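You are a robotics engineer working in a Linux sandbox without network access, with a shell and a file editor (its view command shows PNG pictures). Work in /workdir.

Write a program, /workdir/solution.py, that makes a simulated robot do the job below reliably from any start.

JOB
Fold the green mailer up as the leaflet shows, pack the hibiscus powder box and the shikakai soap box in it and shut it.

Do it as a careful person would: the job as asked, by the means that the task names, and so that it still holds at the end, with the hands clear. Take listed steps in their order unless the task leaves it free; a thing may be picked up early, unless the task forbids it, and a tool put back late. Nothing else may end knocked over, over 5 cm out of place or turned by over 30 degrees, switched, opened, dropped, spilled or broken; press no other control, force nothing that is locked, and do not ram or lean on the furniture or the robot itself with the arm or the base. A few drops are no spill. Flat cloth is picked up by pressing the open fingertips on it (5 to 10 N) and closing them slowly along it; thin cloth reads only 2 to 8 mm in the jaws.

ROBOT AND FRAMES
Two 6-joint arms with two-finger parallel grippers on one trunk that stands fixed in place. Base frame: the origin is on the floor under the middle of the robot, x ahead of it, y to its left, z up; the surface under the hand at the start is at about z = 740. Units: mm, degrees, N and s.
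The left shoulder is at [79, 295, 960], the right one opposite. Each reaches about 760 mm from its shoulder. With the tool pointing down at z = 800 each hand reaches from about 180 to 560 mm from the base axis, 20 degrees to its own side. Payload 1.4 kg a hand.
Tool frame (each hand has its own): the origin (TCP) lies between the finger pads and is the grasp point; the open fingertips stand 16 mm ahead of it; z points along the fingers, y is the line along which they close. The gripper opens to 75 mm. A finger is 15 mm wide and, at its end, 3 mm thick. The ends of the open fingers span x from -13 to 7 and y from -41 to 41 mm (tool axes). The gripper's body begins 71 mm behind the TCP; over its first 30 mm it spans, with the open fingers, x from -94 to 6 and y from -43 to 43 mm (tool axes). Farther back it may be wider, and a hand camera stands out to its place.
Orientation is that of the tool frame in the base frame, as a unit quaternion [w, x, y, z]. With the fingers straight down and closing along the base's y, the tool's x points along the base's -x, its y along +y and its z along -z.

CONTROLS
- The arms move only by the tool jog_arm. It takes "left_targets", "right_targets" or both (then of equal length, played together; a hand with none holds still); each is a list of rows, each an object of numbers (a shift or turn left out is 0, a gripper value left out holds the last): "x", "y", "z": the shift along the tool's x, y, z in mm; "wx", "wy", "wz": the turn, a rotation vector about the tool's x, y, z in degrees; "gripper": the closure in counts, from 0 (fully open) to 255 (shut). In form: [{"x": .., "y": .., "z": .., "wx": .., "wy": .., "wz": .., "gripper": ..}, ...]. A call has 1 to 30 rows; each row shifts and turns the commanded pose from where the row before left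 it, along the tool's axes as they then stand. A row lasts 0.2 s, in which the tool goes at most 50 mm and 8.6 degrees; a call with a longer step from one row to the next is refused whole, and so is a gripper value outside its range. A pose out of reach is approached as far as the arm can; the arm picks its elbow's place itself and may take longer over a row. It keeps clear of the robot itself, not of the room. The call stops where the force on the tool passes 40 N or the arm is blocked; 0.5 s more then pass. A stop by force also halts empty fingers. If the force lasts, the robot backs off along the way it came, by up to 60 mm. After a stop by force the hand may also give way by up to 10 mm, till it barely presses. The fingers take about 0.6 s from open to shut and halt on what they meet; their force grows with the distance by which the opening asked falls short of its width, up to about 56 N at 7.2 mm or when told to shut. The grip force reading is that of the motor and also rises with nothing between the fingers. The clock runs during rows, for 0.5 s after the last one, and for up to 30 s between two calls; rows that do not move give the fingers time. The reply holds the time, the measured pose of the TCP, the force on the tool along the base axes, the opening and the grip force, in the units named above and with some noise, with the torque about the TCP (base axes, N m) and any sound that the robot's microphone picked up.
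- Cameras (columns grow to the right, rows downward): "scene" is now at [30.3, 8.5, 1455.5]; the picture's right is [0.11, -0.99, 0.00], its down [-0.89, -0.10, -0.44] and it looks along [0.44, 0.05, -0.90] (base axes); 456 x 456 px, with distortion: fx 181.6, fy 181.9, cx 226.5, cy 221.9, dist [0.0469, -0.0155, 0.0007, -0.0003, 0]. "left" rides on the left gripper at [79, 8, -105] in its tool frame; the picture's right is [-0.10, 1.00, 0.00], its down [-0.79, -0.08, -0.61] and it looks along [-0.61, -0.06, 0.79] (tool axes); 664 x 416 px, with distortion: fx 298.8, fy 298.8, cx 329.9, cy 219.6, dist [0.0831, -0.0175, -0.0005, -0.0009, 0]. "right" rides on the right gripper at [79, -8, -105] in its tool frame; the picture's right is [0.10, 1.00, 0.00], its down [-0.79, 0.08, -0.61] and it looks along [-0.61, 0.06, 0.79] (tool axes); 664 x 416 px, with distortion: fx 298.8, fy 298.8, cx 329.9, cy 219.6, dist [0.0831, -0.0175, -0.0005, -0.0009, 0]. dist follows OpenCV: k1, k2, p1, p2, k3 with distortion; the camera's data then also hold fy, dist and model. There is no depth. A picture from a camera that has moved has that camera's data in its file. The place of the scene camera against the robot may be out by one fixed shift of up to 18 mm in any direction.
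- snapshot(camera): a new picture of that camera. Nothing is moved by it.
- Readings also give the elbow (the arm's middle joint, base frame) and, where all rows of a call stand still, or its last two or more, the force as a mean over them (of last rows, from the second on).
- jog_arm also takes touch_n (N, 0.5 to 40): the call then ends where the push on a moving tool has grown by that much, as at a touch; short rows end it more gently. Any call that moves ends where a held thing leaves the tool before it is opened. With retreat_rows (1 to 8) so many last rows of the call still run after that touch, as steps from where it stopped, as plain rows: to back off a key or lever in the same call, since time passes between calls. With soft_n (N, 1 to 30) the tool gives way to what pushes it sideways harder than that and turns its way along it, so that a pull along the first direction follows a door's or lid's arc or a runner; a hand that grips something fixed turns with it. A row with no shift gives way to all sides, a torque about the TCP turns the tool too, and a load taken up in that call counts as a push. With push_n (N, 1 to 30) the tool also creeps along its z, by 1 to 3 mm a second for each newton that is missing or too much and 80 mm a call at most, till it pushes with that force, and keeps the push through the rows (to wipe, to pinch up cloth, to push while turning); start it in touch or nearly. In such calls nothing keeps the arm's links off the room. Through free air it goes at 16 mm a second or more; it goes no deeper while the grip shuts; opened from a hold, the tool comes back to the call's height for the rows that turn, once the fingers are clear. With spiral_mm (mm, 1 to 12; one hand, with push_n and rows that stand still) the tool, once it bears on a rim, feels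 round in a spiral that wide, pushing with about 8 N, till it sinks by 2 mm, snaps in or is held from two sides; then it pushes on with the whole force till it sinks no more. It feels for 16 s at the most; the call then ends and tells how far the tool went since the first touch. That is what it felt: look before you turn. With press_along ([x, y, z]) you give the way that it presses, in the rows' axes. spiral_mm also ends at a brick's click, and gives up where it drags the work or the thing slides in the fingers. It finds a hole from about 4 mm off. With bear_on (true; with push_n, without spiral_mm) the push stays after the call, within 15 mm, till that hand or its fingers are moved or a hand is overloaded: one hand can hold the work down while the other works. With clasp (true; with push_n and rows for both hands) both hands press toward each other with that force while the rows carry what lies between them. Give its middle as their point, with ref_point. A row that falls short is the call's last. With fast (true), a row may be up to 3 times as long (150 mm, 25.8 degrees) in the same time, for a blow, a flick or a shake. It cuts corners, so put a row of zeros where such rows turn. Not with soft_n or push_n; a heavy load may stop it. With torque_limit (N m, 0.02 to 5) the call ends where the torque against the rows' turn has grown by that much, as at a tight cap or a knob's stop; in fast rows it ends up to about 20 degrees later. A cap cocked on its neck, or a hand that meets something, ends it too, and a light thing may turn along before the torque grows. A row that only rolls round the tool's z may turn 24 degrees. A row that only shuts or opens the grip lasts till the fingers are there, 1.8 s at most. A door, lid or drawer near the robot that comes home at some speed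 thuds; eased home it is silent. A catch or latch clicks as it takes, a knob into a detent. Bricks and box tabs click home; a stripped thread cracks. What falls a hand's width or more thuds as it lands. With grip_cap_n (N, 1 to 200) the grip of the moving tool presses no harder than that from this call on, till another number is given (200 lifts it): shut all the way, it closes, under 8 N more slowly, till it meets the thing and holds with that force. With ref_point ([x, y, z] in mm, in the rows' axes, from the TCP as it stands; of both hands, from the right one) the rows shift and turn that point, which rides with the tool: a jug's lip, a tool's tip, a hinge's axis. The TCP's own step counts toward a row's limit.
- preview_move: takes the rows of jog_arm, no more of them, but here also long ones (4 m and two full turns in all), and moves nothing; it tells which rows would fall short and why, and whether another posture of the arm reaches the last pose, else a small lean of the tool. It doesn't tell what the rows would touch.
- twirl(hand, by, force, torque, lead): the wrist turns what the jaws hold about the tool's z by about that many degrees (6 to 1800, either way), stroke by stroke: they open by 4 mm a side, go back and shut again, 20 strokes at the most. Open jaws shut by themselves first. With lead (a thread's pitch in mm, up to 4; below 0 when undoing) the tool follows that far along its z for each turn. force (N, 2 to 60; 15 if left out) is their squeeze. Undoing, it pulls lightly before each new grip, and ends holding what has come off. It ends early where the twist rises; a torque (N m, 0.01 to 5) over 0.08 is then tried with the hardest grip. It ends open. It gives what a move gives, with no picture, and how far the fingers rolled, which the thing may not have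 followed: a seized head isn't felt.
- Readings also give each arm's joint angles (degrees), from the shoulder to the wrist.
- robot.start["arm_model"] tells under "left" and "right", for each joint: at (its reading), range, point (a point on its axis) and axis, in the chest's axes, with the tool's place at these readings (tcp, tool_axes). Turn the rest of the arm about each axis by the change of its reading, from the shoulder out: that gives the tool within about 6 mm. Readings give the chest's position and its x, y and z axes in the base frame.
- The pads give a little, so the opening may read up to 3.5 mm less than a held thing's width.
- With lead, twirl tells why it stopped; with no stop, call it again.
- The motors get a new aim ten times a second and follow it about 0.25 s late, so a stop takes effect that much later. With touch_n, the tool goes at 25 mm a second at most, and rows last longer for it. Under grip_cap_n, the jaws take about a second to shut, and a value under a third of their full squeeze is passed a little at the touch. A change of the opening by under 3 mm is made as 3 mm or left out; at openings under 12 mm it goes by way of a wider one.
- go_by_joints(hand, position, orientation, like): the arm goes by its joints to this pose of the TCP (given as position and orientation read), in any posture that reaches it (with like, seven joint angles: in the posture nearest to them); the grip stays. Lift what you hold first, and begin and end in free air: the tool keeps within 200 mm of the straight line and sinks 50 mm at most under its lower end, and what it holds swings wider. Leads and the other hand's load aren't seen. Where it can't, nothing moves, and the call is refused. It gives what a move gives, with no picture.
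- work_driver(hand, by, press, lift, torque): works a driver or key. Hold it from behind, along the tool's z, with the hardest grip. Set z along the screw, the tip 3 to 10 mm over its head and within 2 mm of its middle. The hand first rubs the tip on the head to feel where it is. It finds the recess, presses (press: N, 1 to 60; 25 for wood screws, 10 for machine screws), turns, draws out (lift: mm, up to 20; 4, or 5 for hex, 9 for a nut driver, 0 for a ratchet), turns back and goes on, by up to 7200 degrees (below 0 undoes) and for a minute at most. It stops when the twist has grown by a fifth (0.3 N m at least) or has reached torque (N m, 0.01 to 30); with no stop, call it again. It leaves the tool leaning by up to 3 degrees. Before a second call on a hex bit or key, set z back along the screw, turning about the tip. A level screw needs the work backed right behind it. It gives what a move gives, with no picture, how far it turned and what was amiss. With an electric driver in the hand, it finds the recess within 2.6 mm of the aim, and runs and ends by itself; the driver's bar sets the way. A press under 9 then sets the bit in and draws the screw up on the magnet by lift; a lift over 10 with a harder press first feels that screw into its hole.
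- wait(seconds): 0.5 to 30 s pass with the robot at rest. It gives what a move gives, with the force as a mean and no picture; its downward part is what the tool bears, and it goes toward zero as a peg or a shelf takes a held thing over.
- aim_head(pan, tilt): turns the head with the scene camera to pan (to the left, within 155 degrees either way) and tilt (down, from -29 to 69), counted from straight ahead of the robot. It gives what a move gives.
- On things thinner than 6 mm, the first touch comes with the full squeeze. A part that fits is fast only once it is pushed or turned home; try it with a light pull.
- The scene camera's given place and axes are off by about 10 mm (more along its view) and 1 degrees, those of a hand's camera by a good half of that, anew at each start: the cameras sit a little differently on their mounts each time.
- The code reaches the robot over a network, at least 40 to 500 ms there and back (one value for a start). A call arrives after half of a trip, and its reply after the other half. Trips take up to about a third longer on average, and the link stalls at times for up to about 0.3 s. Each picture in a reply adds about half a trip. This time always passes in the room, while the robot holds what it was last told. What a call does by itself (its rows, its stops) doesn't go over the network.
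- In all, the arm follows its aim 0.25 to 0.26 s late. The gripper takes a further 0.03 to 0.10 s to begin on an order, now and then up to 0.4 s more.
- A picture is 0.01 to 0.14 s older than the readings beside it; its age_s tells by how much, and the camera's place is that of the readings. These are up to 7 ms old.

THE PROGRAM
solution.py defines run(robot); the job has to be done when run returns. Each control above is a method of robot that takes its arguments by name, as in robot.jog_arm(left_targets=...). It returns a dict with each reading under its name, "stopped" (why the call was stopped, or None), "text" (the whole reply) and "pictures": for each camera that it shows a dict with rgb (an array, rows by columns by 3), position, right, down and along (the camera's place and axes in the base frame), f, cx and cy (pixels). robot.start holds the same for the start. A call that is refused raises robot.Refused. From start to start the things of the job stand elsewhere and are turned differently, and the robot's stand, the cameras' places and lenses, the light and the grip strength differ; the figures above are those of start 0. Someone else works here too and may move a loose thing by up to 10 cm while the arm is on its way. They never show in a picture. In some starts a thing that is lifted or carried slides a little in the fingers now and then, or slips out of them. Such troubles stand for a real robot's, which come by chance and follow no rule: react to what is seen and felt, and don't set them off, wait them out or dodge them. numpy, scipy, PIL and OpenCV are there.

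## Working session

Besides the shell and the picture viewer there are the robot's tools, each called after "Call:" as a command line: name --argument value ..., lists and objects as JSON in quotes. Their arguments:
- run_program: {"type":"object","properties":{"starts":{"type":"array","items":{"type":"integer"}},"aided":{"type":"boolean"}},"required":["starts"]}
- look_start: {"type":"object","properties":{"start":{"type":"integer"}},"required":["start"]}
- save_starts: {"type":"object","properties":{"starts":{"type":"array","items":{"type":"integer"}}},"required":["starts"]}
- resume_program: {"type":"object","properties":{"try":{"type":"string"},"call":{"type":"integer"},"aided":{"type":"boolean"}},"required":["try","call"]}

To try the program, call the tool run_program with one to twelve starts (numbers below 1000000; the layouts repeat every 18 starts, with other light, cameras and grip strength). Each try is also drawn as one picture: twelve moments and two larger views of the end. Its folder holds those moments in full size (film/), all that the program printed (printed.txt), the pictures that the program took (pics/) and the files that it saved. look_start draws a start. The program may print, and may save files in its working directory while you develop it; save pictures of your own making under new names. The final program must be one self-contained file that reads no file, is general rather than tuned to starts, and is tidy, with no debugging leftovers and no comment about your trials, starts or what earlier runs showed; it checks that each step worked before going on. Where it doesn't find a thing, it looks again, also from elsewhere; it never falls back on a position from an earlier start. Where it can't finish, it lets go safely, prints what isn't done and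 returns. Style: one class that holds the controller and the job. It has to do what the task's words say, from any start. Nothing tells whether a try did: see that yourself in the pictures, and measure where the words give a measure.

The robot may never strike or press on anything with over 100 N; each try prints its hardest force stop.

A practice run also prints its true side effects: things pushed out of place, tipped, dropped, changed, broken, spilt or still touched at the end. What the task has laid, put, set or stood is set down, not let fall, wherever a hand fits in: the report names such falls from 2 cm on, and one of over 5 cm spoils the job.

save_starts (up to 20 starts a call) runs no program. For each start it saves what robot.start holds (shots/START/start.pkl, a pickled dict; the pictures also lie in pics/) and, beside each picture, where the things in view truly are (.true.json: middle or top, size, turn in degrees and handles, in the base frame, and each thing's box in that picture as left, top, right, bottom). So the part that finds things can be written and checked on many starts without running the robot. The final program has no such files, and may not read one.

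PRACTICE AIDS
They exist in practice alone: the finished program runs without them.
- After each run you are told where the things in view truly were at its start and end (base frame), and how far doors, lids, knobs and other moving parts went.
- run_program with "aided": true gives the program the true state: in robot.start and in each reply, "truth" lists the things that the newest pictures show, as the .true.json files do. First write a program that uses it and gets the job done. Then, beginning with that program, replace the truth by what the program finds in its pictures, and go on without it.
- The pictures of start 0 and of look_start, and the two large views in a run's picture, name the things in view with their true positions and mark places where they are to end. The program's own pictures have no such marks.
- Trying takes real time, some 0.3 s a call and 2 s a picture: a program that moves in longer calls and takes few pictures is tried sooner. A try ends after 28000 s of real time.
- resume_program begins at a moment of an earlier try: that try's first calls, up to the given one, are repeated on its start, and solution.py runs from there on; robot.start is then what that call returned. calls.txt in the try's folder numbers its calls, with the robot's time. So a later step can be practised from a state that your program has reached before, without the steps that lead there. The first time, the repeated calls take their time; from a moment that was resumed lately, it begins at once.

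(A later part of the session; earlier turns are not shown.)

```bash
cd /workdir; cat src/a_geometry.py src/c_control.py
```

```text
"""Fold the green mailer as its leaflet shows, pack the two boxes in it and shut it.

Units are mm, degrees, N and s. The mailer's frame has its origin on the table under the middle
of the base panel, y toward the lid and z up. A pose of the mailer is (x, y, yaw) in the base frame.
"""
from collections import namedtuple
from functools import partial
from itertools import islice, product

import cv2
import numpy as np
from scipy.ndimage import distance_transform_edt, grey_erosion, map_coordinates
from scipy.optimize import least_squares
from scipy.sparse.csgraph import dijkstra
from scipy.spatial.distance import cdist
from scipy.spatial.transform import Rotation

X, Y, Z = np.eye(3)
TABLE = 740.0


# ---------------------------------------------------------------------------------- geometry

def unit(v):
    v = np.asarray(v, float)
    return v / (np.linalg.norm(v, axis=-1, keepdims=True) + 1e-12)


def norm(v):
    return np.sqrt(np.sum(np.square(v), -1))


def cos_sin(degrees):
    return np.cos(np.radians(degrees)), np.sin(np.radians(degrees))


def wrap(degrees):
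    return (degrees + 180) % 360 - 180


def spin(axis, degrees):
    """Rotation about an axis; an array of angles gives an array of matrices."""
    x, y, z = axis
    k = np.array([[0, -z, y], [z, 0, -x], [-y, x, 0]]) / np.sqrt(x * x + y * y + z * z)
    c, s = cos_sin(np.asarray(degrees, float)[..., None, None])
    return np.eye(3) + s * k + (1 - c) * (k @ k)


def turned(rotation, v):
    """Rotations applied to vectors, both with any leading dimensions."""
    return (rotation @ np.asarray(v, float)[..., None])[..., 0]


def from_vector(degrees):
    return Rotation.from_rotvec(np.radians(degrees)).as_matrix()


def to_vector(rotation):
    return np.degrees(Rotation.from_matrix(rotation).as_rotvec())


def nearest_rotation(matrix):
    u, _, v = np.linalg.svd(matrix)
    return u @ v


def pointing(z, x):
    """Tool orientation with the fingers along z and the tool's x as near to x as can be."""
    z = unit(z)
    x = unit(x - z * (x @ z))
    return np.array([x, np.cross(z, x), z]).T


def on_table(pose):
    """Rotation and origin of a frame that lies on the table at (x, y, yaw)."""
    pose = np.asarray(pose, float)
    return spin(Z, pose[..., 2]), pose * [1, 1, 0] + TABLE * Z


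def cuboid_gap(points, cuboids):
    """Distance of each point from the nearest of some cuboids (rotation, centre, half sizes)."""
    gap = np.full(points.shape[:-1], 1e3)
    for rotation, centre, half in cuboids:
        gap = np.minimum(gap, norm(np.maximum(abs((points - centre) @ rotation) - half, 0)))
    return gap


# ------------------------------------------------------------------------------------- arms

SIDE = {'left': 1, 'right': -1}
OTHER = {'left': 'right', 'right': 'left'}
ARM_BASE = {hand: np.array([60, 300.0 * side, 960]) for hand, side in SIDE.items()}
LIMITS = np.array([[-148, 173], [-88, 118], [2, 175], [-88, 88], [2, 178], [-118, 118]], float)
STIFFNESS = np.array([80, 80, 80, 10, 10, 10.0])          # of the joints, N m per radian
UPPER_ARM, FOREARM, WRIST_DROP = 264.0, np.array([245, 0, 60.0]), 74.0
FLANGE_TO_TCP = np.array([-44, 0, -166.3])
DOWN = np.diag([-1.0, 1, -1])
TIP = np.array([0, 0, 16.0])                              # between the fingertips, tool frame
FULL_OPENING = 75.0
TRUNK_OUTLINE = np.array([166, 425.0])                    # half sizes of the plate that bears the arms
TRUNK = [(np.eye(3), np.array([0, 0, 828.0]), np.r_[TRUNK_OUTLINE, 29])] + [
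    (np.eye(3), np.array([77, 300 * side, 920.0]), np.array([56, 56, 85.0])) for side in SIDE.values()]

# The arm as balls (x, y, z, radius): on the forearm, on the wrist, on the gripper, on a finger.
FOREARM_BALLS = np.array([(0, 0, 0, 52)] + [(x, 0, 58, 40) for x in (0, 48, 96, 144, 192)], float)
WRIST_BALLS = np.array([(0, -14, 74, 42), (0, 14, 74, 42), (48, 0, 5, 35), (72, 0, 5, 35)], float)
BODY_BALLS = np.array([(x, y, -83, 22) for x in (-76, -44, -12) for y in (-24, 24)]
                      + [(-44, 0, z, 34) for z in (-112, -140, -168)]
                      + [(83, -10, -113, 22), (83, 10, -113, 22), (15, 0, -118, 14),
                         (42, 0, -118, 14), (-84, 0, -101, 21)], float)
FINGER_BALLS = np.array([(0, 2, 11, 5), (0, 3, 1, 6), (-11, 3, 1, 6), (-2, 4, -12, 8),
                         (-20, 4, -12, 8), (-4, 6, -27, 10), (-32, 6, -27, 10), (-7, 9, -44, 13),
                         (-28, 9, -44, 13), (-48, 9, -44, 13), (-9, 13, -58, 14),
                         (-38, 13, -58, 14), (-68, 13, -58, 14)], float)
RADII = np.concatenate([FOREARM_BALLS, WRIST_BALLS, BODY_BALLS, FINGER_BALLS, FINGER_BALLS])[:, 3]
ARM_BALLS = len(FOREARM_BALLS) + len(WRIST_BALLS)
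BULKY_BALLS = ARM_BALLS + len(BODY_BALLS)

Chain = namedtuple('Chain', 'tcp tool pivots axes forearm wrist')


def forward(hand, q):
    """The arm at joint angles q (any leading dimensions)."""
    side, q = SIDE[hand], np.asarray(q, float)
    yawed = spin(Z, -side * q[..., 0])
    upper = yawed @ spin(Y, q[..., 1])
    forearm = upper @ spin(Y, q[..., 2] - 90)
    wrist = forearm @ spin(Y, q[..., 3] - 90)
    rolled = wrist @ spin(X, side * (q[..., 4] - 90))
    flange = rolled @ spin(Z, side * q[..., 5])
    shoulder = ARM_BASE[hand] + 20 * yawed[..., 0]
    elbow = shoulder + UPPER_ARM * upper[..., 2]
    knuckle = elbow + forearm @ FOREARM
    centre = knuckle - WRIST_DROP * wrist[..., 2]
    pivots = np.stack([ARM_BASE[hand] + 0 * elbow, shoulder, elbow, knuckle, centre, centre], -2)
    axes = np.stack([-side * yawed[..., 2]] + [yawed[..., 1]] * 3
                    + [side * wrist[..., 0], side * rolled[..., 2]], -2)
    return Chain(centre + flange @ FLANGE_TO_TCP, flange @ DOWN, pivots, axes, forearm, wrist)


def inverse(hand, tcp, tool):
    """Joint angles for tool poses, and how far they stay from the joints' and the reach's limits."""
    side, flange = SIDE[hand], tool @ DOWN
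    centre = tcp - flange @ FLANGE_TO_TCP - ARM_BASE[hand]
    yaw = np.arctan2(centre[..., 1], centre[..., 0])
    m = spin(Z, -np.degrees(yaw)) @ flange
    pitch = np.arctan2(m[..., 0, 2], m[..., 2, 2])
    out = norm(centre[..., :2]) - 20 + WRIST_DROP * np.sin(pitch)
    up = centre[..., 2] + WRIST_DROP * np.cos(pitch)
    span, fore = np.hypot(out, up), norm(FOREARM)
    bend = np.arccos(np.clip((span**2 - UPPER_ARM**2 - fore**2) / (2 * UPPER_ARM * fore), -1, 1))
    lift = np.arctan2(out, up) - np.arctan2(fore * np.sin(bend), UPPER_ARM + fore * np.cos(bend))
    elbow = bend + np.arctan2(FOREARM[2], FOREARM[0])
    q = np.degrees(np.stack([-side * yaw, lift, elbow, pitch + np.pi - lift - elbow,
                             np.pi / 2 - side * np.arcsin(np.clip(m[..., 1, 2], -1, 1)),
                             side * np.arctan2(m[..., 1, 0], m[..., 1, 1])], -1))
    return q, np.minimum(joint_margin(q), (UPPER_ARM + fore - span) / 2)


def joint_margin(q):
    return np.minimum(q - LIMITS[:, 0], LIMITS[:, 1] - q).min(-1)


def arm_balls(chain, opening):
    """Centres of the balls that stand for the arm; their radii are RADII."""
    finger = FINGER_BALLS[:, :3] + Y * opening / 2
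    parts = ((FOREARM_BALLS, chain.forearm, chain.pivots[..., 2, :]),
             (WRIST_BALLS, chain.wrist, chain.pivots[..., 4, :]),
             (np.r_[BODY_BALLS[:, :3], finger, finger * [1, -1, 1]], chain.tool, chain.tcp))
    return np.concatenate([balls[:, :3] @ np.swapaxes(rotation, -1, -2) + origin[..., None, :]
                           for balls, rotation, origin in parts], -2)


def arm_gap(balls, others):
    """The gap between one arm, short of its gripper, and the bulk of the other."""
    apart = norm(balls[..., :ARM_BALLS, None, :] - others[..., None, :BULKY_BALLS, :])
    return (apart - RADII[:BULKY_BALLS] - RADII[:ARM_BALLS, None]).min((-2, -1))


def joint_torques(chain, point, force, torque=np.zeros(3)):
    """Torques (N m) at the joints from a force at a point and a torque in N mm."""
    moments = np.cross(point[..., None, :] - chain.pivots, force[..., None, :]) + torque[..., None, :]
    return (chain.axes * moments).sum(-1) / 1000


def gravity_torques(hand, q):
    """Torques of the links' weights on the three joints that sag under them."""
    chain = forward(hand, q)
    p = np.moveaxis(chain.pivots, -2, 0)
    loads = (((p[1] + p[2]) / 2, 1.2, 1), ((p[2] + p[3]) / 2, 1.0, 2), ((p[3] + p[4]) / 2, 0.4, 3),
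             (p[4], 0.4, 4), (chain.tcp + chain.tool @ [-36, 0, -90], 0.7, 5))
    return sum(joint_torques(chain, point, -9.81 * mass * Z) * (np.arange(6) <= joint)
               for point, mass, joint in loads)[..., 1:4]


# What is unknown of an arm: joint offsets (0:6), sag (6:9), shift (9:12) and tilt (12:14) of its
# base, shift (14:17) and turn (17:20) of its camera.
ERROR_MEAN = np.r_[np.zeros(6), 0.03, 0.03, 0.25, np.zeros(11)]
ERROR_SPREAD = np.r_[0.5, 0.6, 0.6, 2.5, 2, 2.5, 0.06, 0.08, 0.3, 9, 6, 5, 0.3, 0.5, [4] * 3, [0.3] * 3]
CAMERA_PLACE = {hand: np.array([79.2, 7.85 * side, -104.7]) for hand, side in SIDE.items()}
CAMERA_AXES = {hand: nearest_rotation([[-0.0976 * side, -0.7865, -0.6099],
                                       [0.9952, -0.0771 * side, -0.0598 * side],
                                       [0, -0.6128, 0.7902]]) for hand, side in SIDE.items()}


def sag_of(errors, gravity):
    sag = np.zeros(gravity.shape[:-1] + (6,))
    sag[..., 1:4] = errors[6:9] * gravity
    return sag


def true_pose(hand, errors, q, gravity=None):
    """Where the tool really is when the joints read q."""
    gravity = gravity_torques(hand, q) if gravity is None else gravity
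    chain = forward(hand, q + errors[:6] + sag_of(errors, gravity))
    tilt = spin(X, errors[12]) @ spin(Y, errors[13])
    return ARM_BASE[hand] + errors[9:12] + (chain.tcp - ARM_BASE[hand]) @ tilt.T, tilt @ chain.tool


def readings_for(hand, errors, tcp, tool):
    """What the joints must read for the tool to be really at a pose, and their margin."""
    tilt = spin(X, errors[12]) @ spin(Y, errors[13])
    q, margin = inverse(hand, ARM_BASE[hand] + (tcp - ARM_BASE[hand] - errors[9:12]) @ tilt,
                        tilt.T @ tool)
    reach = np.where(margin < joint_margin(q), margin, np.inf)
    q = q - errors[:6]
    q = q - sag_of(errors, gravity_torques(hand, q))
    return q, np.minimum(reach, joint_margin(q))


def camera_mount(hand, errors):
    return from_vector(errors[17:20]) @ CAMERA_AXES[hand], CAMERA_PLACE[hand] + errors[14:17]


def camera_pose(hand, errors, q, gravity=None):
    tcp, tool = true_pose(hand, errors, q, gravity)
    axes, place = camera_mount(hand, errors)
    return tool @ axes, tcp + tool @ place


# ----------------------------------------------------------------------------------- mailer

CARD = 2.7
Panel = namedtuple('Panel', 'parent hinge axis outline')


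def mailer_panels():
    """The panels of the flat blank, parents first. A positive angle folds a panel up and in."""
    def mirrored(outline):
        return [(-x, y) for x, y in outline[::-1]]

    def whole(half):
        return half + mirrored(half)

    ear = [(89.9, 60), (138.5, 60.5), (142.3, 64), (142.3, 102), (117, 115.8), (89.9, 117.8)]
    panels = {
        'base': (None, (0, 0), (1, 0), whole([(93.3, -56.5), (93.3, 56.5)])),
        'front': ('base', (0, -56.5), (-1, 0), whole(
            [(4, -109.6), (8, -112.5), (10.5, -119.5), (89.9, -119.5), (89.9, -56.5)])),
        'back': ('base', (0, 56.5), (1, 0), whole([(89.9, 56.5), (89.9, 119.6)])),
        'lid': ('back', (0, 119.6), (1, 0), whole([(82, 119.6), (82, 229.3)])),
        'tuck': ('lid', (0, 229.3), (1, 0), whole(
            [(77.5, 229.3), (77.5, 265), (76, 273), (71.5, 279.2), (65.3, 283.5), (58, 285.3)]))}
    for side, sign in (('R', 1), ('L', -1)):
        for name, parent, x, outline in (
                ('outer', 'base', 93.3, [(93.3, -58), (156.2, -58), (156.2, 58), (93.3, 58)]),
                ('top', 'outer' + side, 156.2,
                 [(156.2, -53.5), (163.1, -53.5), (163.1, 53.5), (156.2, 53.5)]),
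                ('inner', 'top' + side, 163.1,
                 [(163.1, -53.5), (225.3, -50.6), (225.3, 50.6), (163.1, 53.5)]),
                ('back ear', 'back', 89.9, ear),
                ('front ear', 'front', 89.9, [(x, -y) for x, y in ear[::-1]]),
                ('wing', 'lid', 82, [(82, 122), (90, 124), (101, 128.5), (112.5, 137), (125, 151),
                                     (136, 168), (136, 204), (82, 222.7)])):
            panels[name + side] = (parent, (sign * x, 0), (0, -sign),
                                   outline if sign > 0 else mirrored(outline))
    return {name: Panel(parent, np.array([*hinge, 0.0]), np.array([*axis, 0.0]), np.array(outline))
            for name, (parent, hinge, axis, outline) in panels.items()}


PANELS = mailer_panels()
FOLDS = list(PANELS)[1:]


def panel_frames(angles):
    """Rotation and origin that take each panel from the flat blank into the mailer's frame."""
    frames = {'base': (np.eye(3), Z * CARD / 2)}
    for name in FOLDS:
        panel, angle = PANELS[name], angles.get(name, 0)
        rotation, origin = frames[panel.parent]
        if angle:
            fold = spin(panel.axis, angle)
            rotation, origin = rotation @ fold, rotation @ (panel.hinge - fold @ panel.hinge) + origin
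        frames[name] = rotation, origin
    return frames


def placed_frames(pose, angles):
    """The same into the base frame."""
    yaw, centre = on_table(pose)
    return {name: (yaw @ rotation, yaw @ origin + centre)
            for name, (rotation, origin) in panel_frames(angles).items()}


def panel_cuboids(frames):
    cuboids = []
    for name, (rotation, origin) in frames.items():
        low, high = PANELS[name].outline.min(0), PANELS[name].outline.max(0)
        cuboids.append((rotation, rotation[:, :2] @ (low + high) / 2 + origin,
                        np.r_[(high - low) / 2, CARD / 2]))
    return cuboids


def panel_corners(angles):
    """The corners of all panels in the mailer's frame."""
    return np.concatenate([PANELS[name].outline @ rotation[:, :2].T + origin
                           for name, (rotation, origin) in panel_frames(angles).items()])


def on_card(name, angles, x, y, off=0):
    """Where a point of the flat blank is when folded, off its middle plane toward the inside."""
    rotation, origin = panel_frames(angles)[name]
    return rotation @ [x, y, off] + origin


def stacked(frames, numbers):
    """The frames of the panels with these numbers, as two arrays."""
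    rotations, origins = zip(*frames.values())
    return np.array(rotations)[numbers], np.array(origins)[numbers]


def face_points(angles):
    """Points spread evenly over the card, in the mailer's frame."""
    grid = np.mgrid[-221:222:17, -114:283:17, 0:1].reshape(3, -1).T
    grid = grid[panel_at(grid) >= 0]
    rotations, origins = stacked(panel_frames(angles), panel_at(grid))
    return turned(rotations, grid) + origins


def card_samples(angles):
    return np.r_[face_points(angles)[::6], panel_corners(angles)[::2]]
< truncated lines 342-495 >
...  raise Setback(self.reading['stopped'] or 'a move fell short')

    def measured(self, hand):
        w, x, y, z = self.reading[hand + '_orientation']
        return np.array(self.reading[hand + '_position'], float), Rotation.from_quat([x, y, z, w]).as_matrix()

    def joints(self, hand):
        return inverse(hand, *self.measured(hand))[0]

    def opening(self, hand, rehearsed):
        return self.reading[hand + '_opening'] if self.script is None else rehearsed

    def require(self, condition, trouble):
        if self.script is None and not condition:
            raise Setback(trouble)

    @property
    def helper(self):
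        return OTHER[self.worker]

    def mirrored(self, angles):
        """Folds as the steps see them, and back."""
        swap = {'R': 'L', 'L': 'R'} if self.flip < 0 else {}
        return {name[:-1] + swap.get(name[-1], name[-1]): angle for name, angle in angles.items()}

    def fold(self, name):
        return self.mirrored(self.angles)[name]

    def expect(self, folds):
        self.angles = {**self.angles, **self.mirrored(folds)}

    def moment(self, hand, way):
        across = np.array([self.flip, 1, 1])
        return Moment(hand, (way.place - way.tool @ way.point) * across,
                      way.tool * across[:, None] * [1, self.flip, 1], way.place * across,
                      way.force * across, way.torque * across * self.flip, self.jaws[hand], self.angles)

    def from_base(self, place, tool):
        """A place and an orientation of the base frame as the steps see them."""
        yaw, centre = on_table(self.pose)
        across = np.array([self.flip, 1, 1])
        return (place - centre) @ yaw * across, yaw.T @ tool * across[:, None] * [1, self.flip, 1]

    def reached(self, hand):
        """Where the working point of the hand's last waypoint really is."""
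        if self.script is not None:
            return self.goal[hand].place
        tcp, tool = self.from_base(*true_pose(hand, self.errors[hand], self.joints(hand)))
        return tcp + tool @ self.goal[hand].point

    # --------------------------------------------------------------------------------- moving

    def postures(self, moment, poses):
        """Joint readings for a moment, their margin, and the command that also gives its force.

        The joints are springs, so a force is a deflection.
        """
        yaw, centre = on_table(poses)
        q, margin = readings_for(moment.hand, self.errors[moment.hand], centre + yaw @ moment.tcp,
                                 yaw @ moment.tool)
        chain = forward(moment.hand, q)
        load = joint_torques(chain, chain.tcp + yaw @ (moment.place - moment.tcp), yaw @ moment.force,
                             yaw @ moment.torque)
        return q, margin, q + np.degrees(load / STIFFNESS)

    def joints_for(self, hand, way):
        _, margin, command = self.postures(self.moment(hand, way), self.pose)
        self.require(margin > HOPELESS, 'a pose is out of reach')
        return np.clip(command, LIMITS[:, 0] + 1, LIMITS[:, 1] - 1)

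    def note(self, hand, way):
        self.goal[hand] = way
        self.expect(way.folds)
        if way.opening is not None:
            self.jaws[hand] = float(np.clip(way.opening, 0, FULL_OPENING))
            if way.opening > 12:
                self.holding.discard(hand)
        if self.script is not None:
            self.script.append(self.moment(hand, way))

    def play(self, hand, rows, cap=None):
        """Sends rows of (TCP, orientation, opening or None), given as the readings would be."""
        options = {} if cap is None else {'grip_cap_n': cap}
        for first in range(0, len(rows), 30):
            targets = []
            for tcp, tool, opening in rows[first:first + 30]:
                last_tcp, last_tool = self.aim[hand]
                step = np.r_[(tcp - last_tcp) @ last_tool, to_vector(last_tool.T @ tool)]
                targets.append(dict(zip(('x', 'y', 'z', 'wx', 'wy', 'wz'), step.tolist())))
                if opening is not None:
                    targets[-1]['gripper'] = round(255 * (1 - opening / FULL_OPENING))
                self.aim[hand] = tcp, tool
            self.call('jog_arm', **{hand + '_targets': targets}, **options)

    def rows_to(self, hand, start, way, step, turn):
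        chain = forward(hand, self.joints_for(hand, way))
        shift = chain.tcp + self.bias[hand] - start[0]
        count = max(1, int(np.ceil(max(norm(shift) / step, norm(to_vector(start[1].T @ chain.tool)) / turn))))
        opening = None if way.opening is None else self.jaws[hand]
        return [(start[0] + shift * share, blend(start[1], chain.tool, share), opening)
                for share in np.arange(1, count + 1) / count]

    def move(self, hand, *ways, step=30, turn=8, cap=None):
        """Straight through waypoints, at most step (mm) and turn (degrees) a row."""
        rows = []
        for way in ways:
            self.note(hand, way)
            if self.script is None:
                rows += self.rows_to(hand, rows[-1] if rows else self.aim[hand], way, step, turn)
        self.play(hand, rows, cap)

    def grip(self, hand, opening, rows=3, cap=200):
        self.move(hand, *[self.goal[hand]._replace(opening=opening)] * rows, cap=cap)

    def settle(self, hand, tolerance=0.8, tries=3):
        """In free air: takes out what friction and weight leave between command and hand."""
        for _ in range(tries):
            miss = self.goal[hand].place - self.reached(hand)
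            if norm(miss) < tolerance:
                break
            self.require(norm(miss) < 35, 'the hand is held up by something')
            self.bias[hand] = self.bias[hand] + 0.9 * spin(Z, self.pose[2]) @ (miss * [self.flip, 1, 1])
            self.move(hand, self.goal[hand])

    def dwell(self, seconds):
        if self.script is None:
            self.call('wait', seconds=seconds)

    def balls(self, hand, q, opening):
        tcp, tool = true_pose(hand, self.errors[hand], q)
        return arm_balls(forward(hand, q)._replace(tcp=tcp, tool=tool), opening)

    def room_gap(self, balls, radii):
        things = np.hypot(np.maximum(on_map(self.room.things, balls), 0), np.maximum(balls[..., 2] - TALLEST_THING, 0))
        return (np.minimum(things, on_map(self.room.bounds, balls)) - radii).min(-1)

    def box_cuboids(self, without=None):
        return [(spin(Z, pose[2]), np.r_[pose[:2], TABLE + BOXES[name][2] / 2], BOXES[name] / 2)
                for name, pose in self.boxes.items() if name != without and name not in self.packed]

    def clearance(self, hand, q, opening, without=None, table=True):
        """The room that an arm and its load have at joint readings q (one a row)."""
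        balls, radii = self.balls(hand, q, opening), RADII
        if self.load[hand] is not None:
            tcp, tool = true_pose(hand, self.errors[hand], q)
            balls = np.concatenate([balls, tcp[:, None] + self.load[hand] @ np.swapaxes(tool, 1, 2)], 1)
            radii = np.r_[RADII, np.full(len(self.load[hand]), 10)]
        solids = panel_cuboids(placed_frames(self.pose, self.angles)) + self.box_cuboids(without)
        other = self.balls(OTHER[hand], self.joints(OTHER[hand]), self.jaws[OTHER[hand]])
        gap = cuboid_gap(balls, solids + TRUNK)
        gap = np.minimum(gap, (cdist(balls.reshape(-1, 3), other) - RADII).min(1).reshape(gap.shape) - 5)
        if table:
            gap = np.minimum(gap, balls[..., 2] - TABLE)
        return np.minimum((gap - radii).min(1), self.room_gap(balls, radii))

    def detours(self, hand, ends):
        """Postures to fly by: the ends drawn back, raised and set upright, and some high ones."""
        tcps, tools = [], []
        for q in ends:
            chain = forward(hand, q)
            upright = np.degrees(np.arccos(np.clip(-chain.tool[2, 2], -1, 1))) * unit(np.cross(chain.tool[:, 2], -Z))
            inward = unit((ARM_BASE[hand] - chain.tcp) * [1, 1, 0])
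            for back, up, near, share in ((45, 0, 0, 0), (100, 0, 0, 0), (0, 50, 0, 0), (0, 120, 0, 0),
                                          (40, 70, 0, 0.3), (0, 130, 50, 0.5), (0, 60, 70, 0),
                                          (0, 200, 30, 0.5), (0, 200, 110, 0.8)):
                tcps.append(chain.tcp - back * chain.tool[:, 2] + up * Z + near * inward)
                tools.append(from_vector(share * upright) @ chain.tool)
        q, margin = inverse(hand, np.array(tcps), np.array(tools))
        spread = self.random.uniform([-20, -10, 70, 20, 60, -100], [60, 45, 130, 80, 120, 100], (24, 6))
        return np.r_[q[margin > 2], spread, [REST[hand]]]

    def route(self, hand, start, end, opening):
        """Joint readings along a path that keeps clear of everything, and the room at each."""
        nodes = np.r_[[start, end], self.detours(hand, (start, end))]
        gaps = self.clearance(hand, nodes, opening)
        keep = (gaps > min(15, *gaps[:2])) | (np.arange(len(nodes)) < 2)
        nodes, gaps = nodes[keep], gaps[keep]
        balls = self.balls(hand, nodes, opening)[:, ::3]
        length = np.maximum(norm(balls[:, None] - balls).max(-1), 2 * abs(nodes[:, None] - nodes).max(-1))
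        cost, legs = length + 40, {}
        while True:
            before, path = dijkstra(cost, indices=0, return_predecessors=True)[1], [1]
            while path[0] != 0:
                path.insert(0, before[path[0]])
            unseen = [leg for leg in zip(path, path[1:]) if leg not in legs]
            if not unseen:
                break
            for a, b in unseen:
                q = np.linspace(nodes[a], nodes[b], int(length[a, b] / 14) + 2)[1:]
                gap = self.clearance(hand, q, opening)
                away = norm(self.balls(hand, q, opening)[:, None, ::3] - balls[:2]).max(-1)
                wanted = np.minimum(32, (gaps[:2] - 3 + 0.25 * away).min(1))
                legs[a, b] = q, gap
                cost[a, b] += np.sum(np.square(np.maximum(wanted - gap, 0)) + 500 * (gap < min(3, *gaps[:2]) - 3))
        legs = [legs[leg] for leg in zip(path, path[1:])]
        self.require(min(gap.min() for _, gap in legs) > min(3, *gaps[:2]) - 6, 'there is no free way for the arm')
        return legs

    def travel(self, hand, end, opening=None):
        """Flies to a posture, the slower the less room there is."""
        other = OTHER[hand]
        between = cdist(self.balls(hand, end, FULL_OPENING), self.balls(other, self.joints(other), FULL_OPENING))
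        if other not in self.holding and (between - RADII - RADII[:, None]).min() < 40:
            self.rest(other)
        start = inverse(hand, *self.aim[hand])[0]
        width = max(self.reading[hand + '_opening'], opening or 0)
        rows, last = [], self.aim[hand]
        for postures, gaps in self.route(hand, start, end, width):
            fine = np.linspace(start, postures[-1], 4 * len(postures) + 1)[1:]
            chain, start = forward(hand, fine), postures[-1]
            for i, (tcp, tool, gap) in enumerate(zip(chain.tcp, chain.tool, np.repeat(gaps, 4))):
                pace = np.clip(gap / 50, 0.4, 1)
                if i == len(fine) - 1 or norm(tcp - last[0]) > 40 * pace or norm(to_vector(last[1].T @ tool)) > 6.3 * pace + 0.4:
                    rows.append((tcp, tool, None))
                    last = tcp, tool
            if gaps[-1] < 60:
                rows.append(rows[-1])
        if opening is not None:
            rows[len(rows) // 3] = rows[len(rows) // 3][:2] + (opening,)
            self.jaws[hand] = opening
        self.bias[hand] = np.zeros(3)
        self.play(hand, rows, cap=200 if self.load[hand] is None else None)

    def fly(self, hand, way):
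        self.note(hand, way)
        if self.script is None:
            self.travel(hand, self.joints_for(hand, way), None if way.opening is None else self.jaws[hand])

    def rest(self, *hands):
        for hand in hands:
            if self.script is not None:
                self.script.append(Moment(hand))
            elif abs(inverse(hand, *self.aim[hand])[0] - REST[hand]).max() > 1:
                self.travel(hand, REST[hand], 0)

    def approach(self, hand, hover, *near):
        """Flies to hover, makes sure that the mailer is still there, and comes to rest nearer by."""
        self.fly(hand, hover)
        if self.script is None and not self.holding:
            self.require(not self.mailer_moved(), 'the mailer was moved')
        self.move(hand, *near)
        self.settle(hand)

    def lift_off(self, hand, height):
        place, tool = self.reached(hand), self.goal[hand].tool
        self.move(hand, Way(place + 5 * Z, tool), Way(place + height * Z, tool))
        self.holding.discard(hand)

    def pinch(self, hand, way, cap=200):
        self.move(hand, way._replace(opening=0), way, way, way, step=6, cap=cap)
        self.holding.add(hand)
        self.check_card(hand)

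    def check_card(self, hand):
        self.require(1.0 < self.opening(hand, CARD) < 12, 'the card is not in the jaws')

    def withdraw(self, hand):
        """Lets go of whatever the hand has and draws it out, along its fingers if it can."""
        q = self.joints(hand)
        self.holding.discard(hand)
        tcp, tool = self.measured(hand)
        opening = self.reading[hand + '_opening']
        if self.load[hand] is None and self.clearance(hand, q[None], opening)[0] > 15:
            return
        self.load[hand] = None
        self.jaws[hand] = min(max(opening + 12, 30), FULL_OPENING) if opening > 1 else 0
        rows = [(self.aim[hand][0] + (tcp - self.aim[hand][0]) * share, blend(self.aim[hand][1], tool, share), None)
                for share in (0.25, 0.5, 0.75, 1)] + [(tcp, tool, self.jaws[hand])] * 3
        directions = unit([-tool[:, 2], Z * 0.4 - tool[:, 2], Z - tool[:, 2], Z])
        postures, margin = inverse(hand, tcp + 60 * directions, np.array([tool] * 4))
        merit = np.minimum(self.clearance(hand, postures, self.jaws[hand]), 25) + 5 * np.minimum(margin, 0)
        direction = directions[np.argmax(merit - 3 * np.arange(4))]
        self.play(hand, rows + [(tcp + direction * d, tool, None) for d in range(10, 61, 10)], cap=200)

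    def recover(self):
        """Brings both hands clear and gives the arms a known command again."""
        for action in (self.withdraw, self.rest, self.anchor):
            for hand in sorted(SIDE, key=lambda hand: hand in self.holding):
                for _ in range(3):
                    try:
                        action(hand)
                        break
                    except Setback:
                        continue

    def anchor(self, hand):
        if abs(self.joints(hand) - REST[hand]).max() < 20:
            chain = forward(hand, REST[hand])
            self.call('go_by_joints', hand=hand, position=chain.tcp.tolist(),
                      orientation=np.roll(Rotation.from_matrix(chain.tool).as_quat(), 1).tolist())
            self.aim[hand] = chain.tcp, chain.tool
```

```bash
cd /workdir; tail -n 32 src/a_geometry.py; sed -n 1,128p src/c_control.py
```

```text
def card_samples(angles):
    return np.r_[face_points(angles)[::6], panel_corners(angles)[::2]]


def blank_labels():
    """A map of the flat blank, two cells a millimetre, with the number of the panel in each."""
    labels = np.full((1200, 1200), -1, np.int32)
    for number, panel in enumerate(PANELS.values()):
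        cv2.fillPoly(labels, [np.int32(np.round((panel.outline + 300) * 16))], number, shift=3)
    return labels


def panel_at(points):
    cells = np.clip(np.round((points[..., :2] + 300) * 2), 0, 1199).astype(int)
    return LABELS[cells[..., 1], cells[..., 0]]


def edge_samples(spacing=5.0):
    """Points along all panels' edges: panel number, place, outward normal, whether it is cut."""
    samples = []
    for number, panel in enumerate(PANELS.values()):
        for a, b in zip(panel.outline, np.roll(panel.outline, -1, 0)):
            count, along = int(norm(b - a) / spacing), unit(b - a)
            samples += [(number, *(a + (b - a) * (i + 0.5) / count), 0, along[1], -along[0], 0)
                        for i in range(count)]
    samples = np.array(samples)
    number, place, normal = samples[:, 0].astype(int), samples[:, 1:4], samples[:, 4:]
    return number, place, normal, panel_at(place + normal) < 0


LABELS = blank_labels()
EDGE_PANEL, EDGE_PLACE, EDGE_NORMAL, EDGE_CUT = edge_samples()


# ---------------------------------------------------------------------------------- control

# A waypoint in the mailer's frame: the tool's point (tool frame) is to be at place and to put force
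# and torque (N mm) on what it touches; opening sets the jaws; folds is how the card then stands.
Way = namedtuple('Way', 'place tool force point opening torque folds',
                 defaults=(np.zeros(3), TIP, None, np.zeros(3), {}))
# The same without the mirror, as a rehearsal notes it; without a tcp the hand goes to rest.
Moment = namedtuple('Moment', 'hand tcp tool place force torque opening angles', defaults=[None] * 7)
Variant = namedtuple('Variant', 'flip worker action')
Stage = namedtuple('Stage', 'title done variants')

REST = {hand: inverse(hand, np.array([250, 295.0 * side, 1010]), DOWN)[0] for hand, side in SIDE.items()}
TALLEST_THING = TABLE + 280
POSE_STEP = np.array([20, 20, 7.5])
POSES = np.mgrid[220:641:20, -360:281:20, -180:180:7.5].transpose(1, 2, 3, 0)
AMPLE, HOPELESS = 14.0, -6.0                              # leeway, in degrees or in steps of 2 mm
GRABS = np.array([(194, 0), (-194, 0), (105, 186), (-105, 186), (0, 257), (0, 30),
                  (116, 88), (-116, 88), (116, -88), (-116, -88)], float)
PAD_CENTRE = np.array([0, 0, 10.0])
PACKING_LEAN = 31
EAR_IN = 81


class Setback(Exception):
    """A step did not go as it should."""


def at_poses(field, poses):
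    """Interpolates a field that is given on POSES."""
    index = (poses - POSES[0, 0, 0]) / POSE_STEP
    index[..., :2] = np.clip(index[..., :2], 0, np.array(field.shape[:2]) - 1)
    return map_coordinates(field, np.moveaxis(index, -1, 0), order=1, mode='grid-wrap')


def placed(points, poses):
    """Points of the mailer's frame in the base frame, for one pose or for each of several."""
    yaw, centre = on_table(poses)
    return points @ np.swapaxes(yaw, -1, -2) + centre[..., None, :]


def dragged(poses, grabs, pulls):
    """Where the flat blank gets to when a fingertip on it at grabs is drawn by pulls (base frame)."""
    def rotated(yaw, v):
        c, s = cos_sin(yaw)
        return np.stack([c * v[..., 0] - s * v[..., 1], s * v[..., 0] + c * v[..., 1]], -1)

    yaw, lever = poses[..., 2], grabs - [0, 65]
    for _ in range(5):
        arm = rotated(yaw, lever)
        moment = arm[..., 0] * pulls[..., 1] - arm[..., 1] * pulls[..., 0]
        yaw = yaw + np.degrees(0.138 * moment / (17000 + norm(lever)**2))
    finger = poses[..., :2] + rotated(poses[..., 2], grabs)
    return np.concatenate([finger + 0.9 * pulls - rotated(yaw, grabs), yaw[..., None]], -1), finger


def blend(a, b, share):
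    return a @ from_vector(share * to_vector(a.T @ b))


def leaning(lean, heading=0):
    """Fingers down, but pointing lean degrees toward the heading; the camera trails."""
    return spin(Z, heading) @ spin(Y, -lean) @ DOWN


def along_side(angle, lean):
    """Fingers pointing inward along a side wall that stands at an angle, leaning toward the lid."""
    return spin(Y, 90 - angle) @ leaning(lean, 90)


def low_corner(tool, y=0):
    """The lower corner of a fingertip that is y from the middle, in the tool frame."""
    return TIP + [-5.5 * np.sign(round(tool[2, 0], 2)), y, 0]


def astride(name, angles, at, azimuth, tilt=0, off=0, **more):
    """Fingers on either face of a panel, come in from an azimuth of the flat blank."""
    out = spin(Z, azimuth) @ X
    across = np.cross(out, Z)
    tool = panel_frames(angles)[name][0] @ spin(across, tilt) @ pointing(-out, across)
    return Way(on_card(name, angles, *at, off), tool, folds=angles, **more)


def side_angles(outer, top, inner):
    return {'outerR': outer, 'topR': top, 'innerR': inner}


class MailerJob:
    """Drives the robot through the job.

    Steps are written for the mailer's right side, with one hand as the worker and the other as its
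    helper; flip = -1 mirrors them. While script is a list they are only rehearsed into it.
    """

    def __init__(self, robot):
        self.robot, self.reading = robot, robot.start
        self.random = np.random.default_rng(0)
        self.errors = {hand: ERROR_MEAN for hand in SIDE}
        self.aim = {hand: self.measured(hand) for hand in SIDE}
        self.bias = {hand: np.zeros(3) for hand in SIDE}
        self.jaws = {hand: FULL_OPENING for hand in SIDE}
        self.goal = {}
        self.holding = set()
        self.load = {hand: None for hand in SIDE}
        self.clicks = 0
        self.flip, self.worker, self.script = 1, 'right', None
        self.pose, self.angles = None, {name: 0.0 for name in FOLDS}
        self.locked = set()
        self.boxes, self.packed = {}, set()
        self.room, self.scene_camera, self.wood, self.later_zones = None, None, {}, {}

    # ------------------------------------------------------------------------ readings, frames

    def call(self, control, **arguments):
        try:
            self.reading = getattr(self.robot, control)(**arguments)
        except self.robot.Refused as refusal:
            raise Setback(f'{control} was refused: {refusal}') from None
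        self.clicks += sum(line.count('click') for line in self.reading['text'].splitlines()
                           if line.startswith('heard'))
        if self.reading['stopped'] or 'out of reach' in self.reading['text']:
            self.aim = {hand: self.measured(hand) for hand in SIDE}
            raise Setback(self.reading['stopped'] or 'a move fell short')

    def measured(self, hand):
        w, x, y, z = self.reading[hand + '_orientation']
        return np.array(self.reading[hand + '_position'], float), Rotation.from_quat([x, y, z, w]).as_matrix()
```

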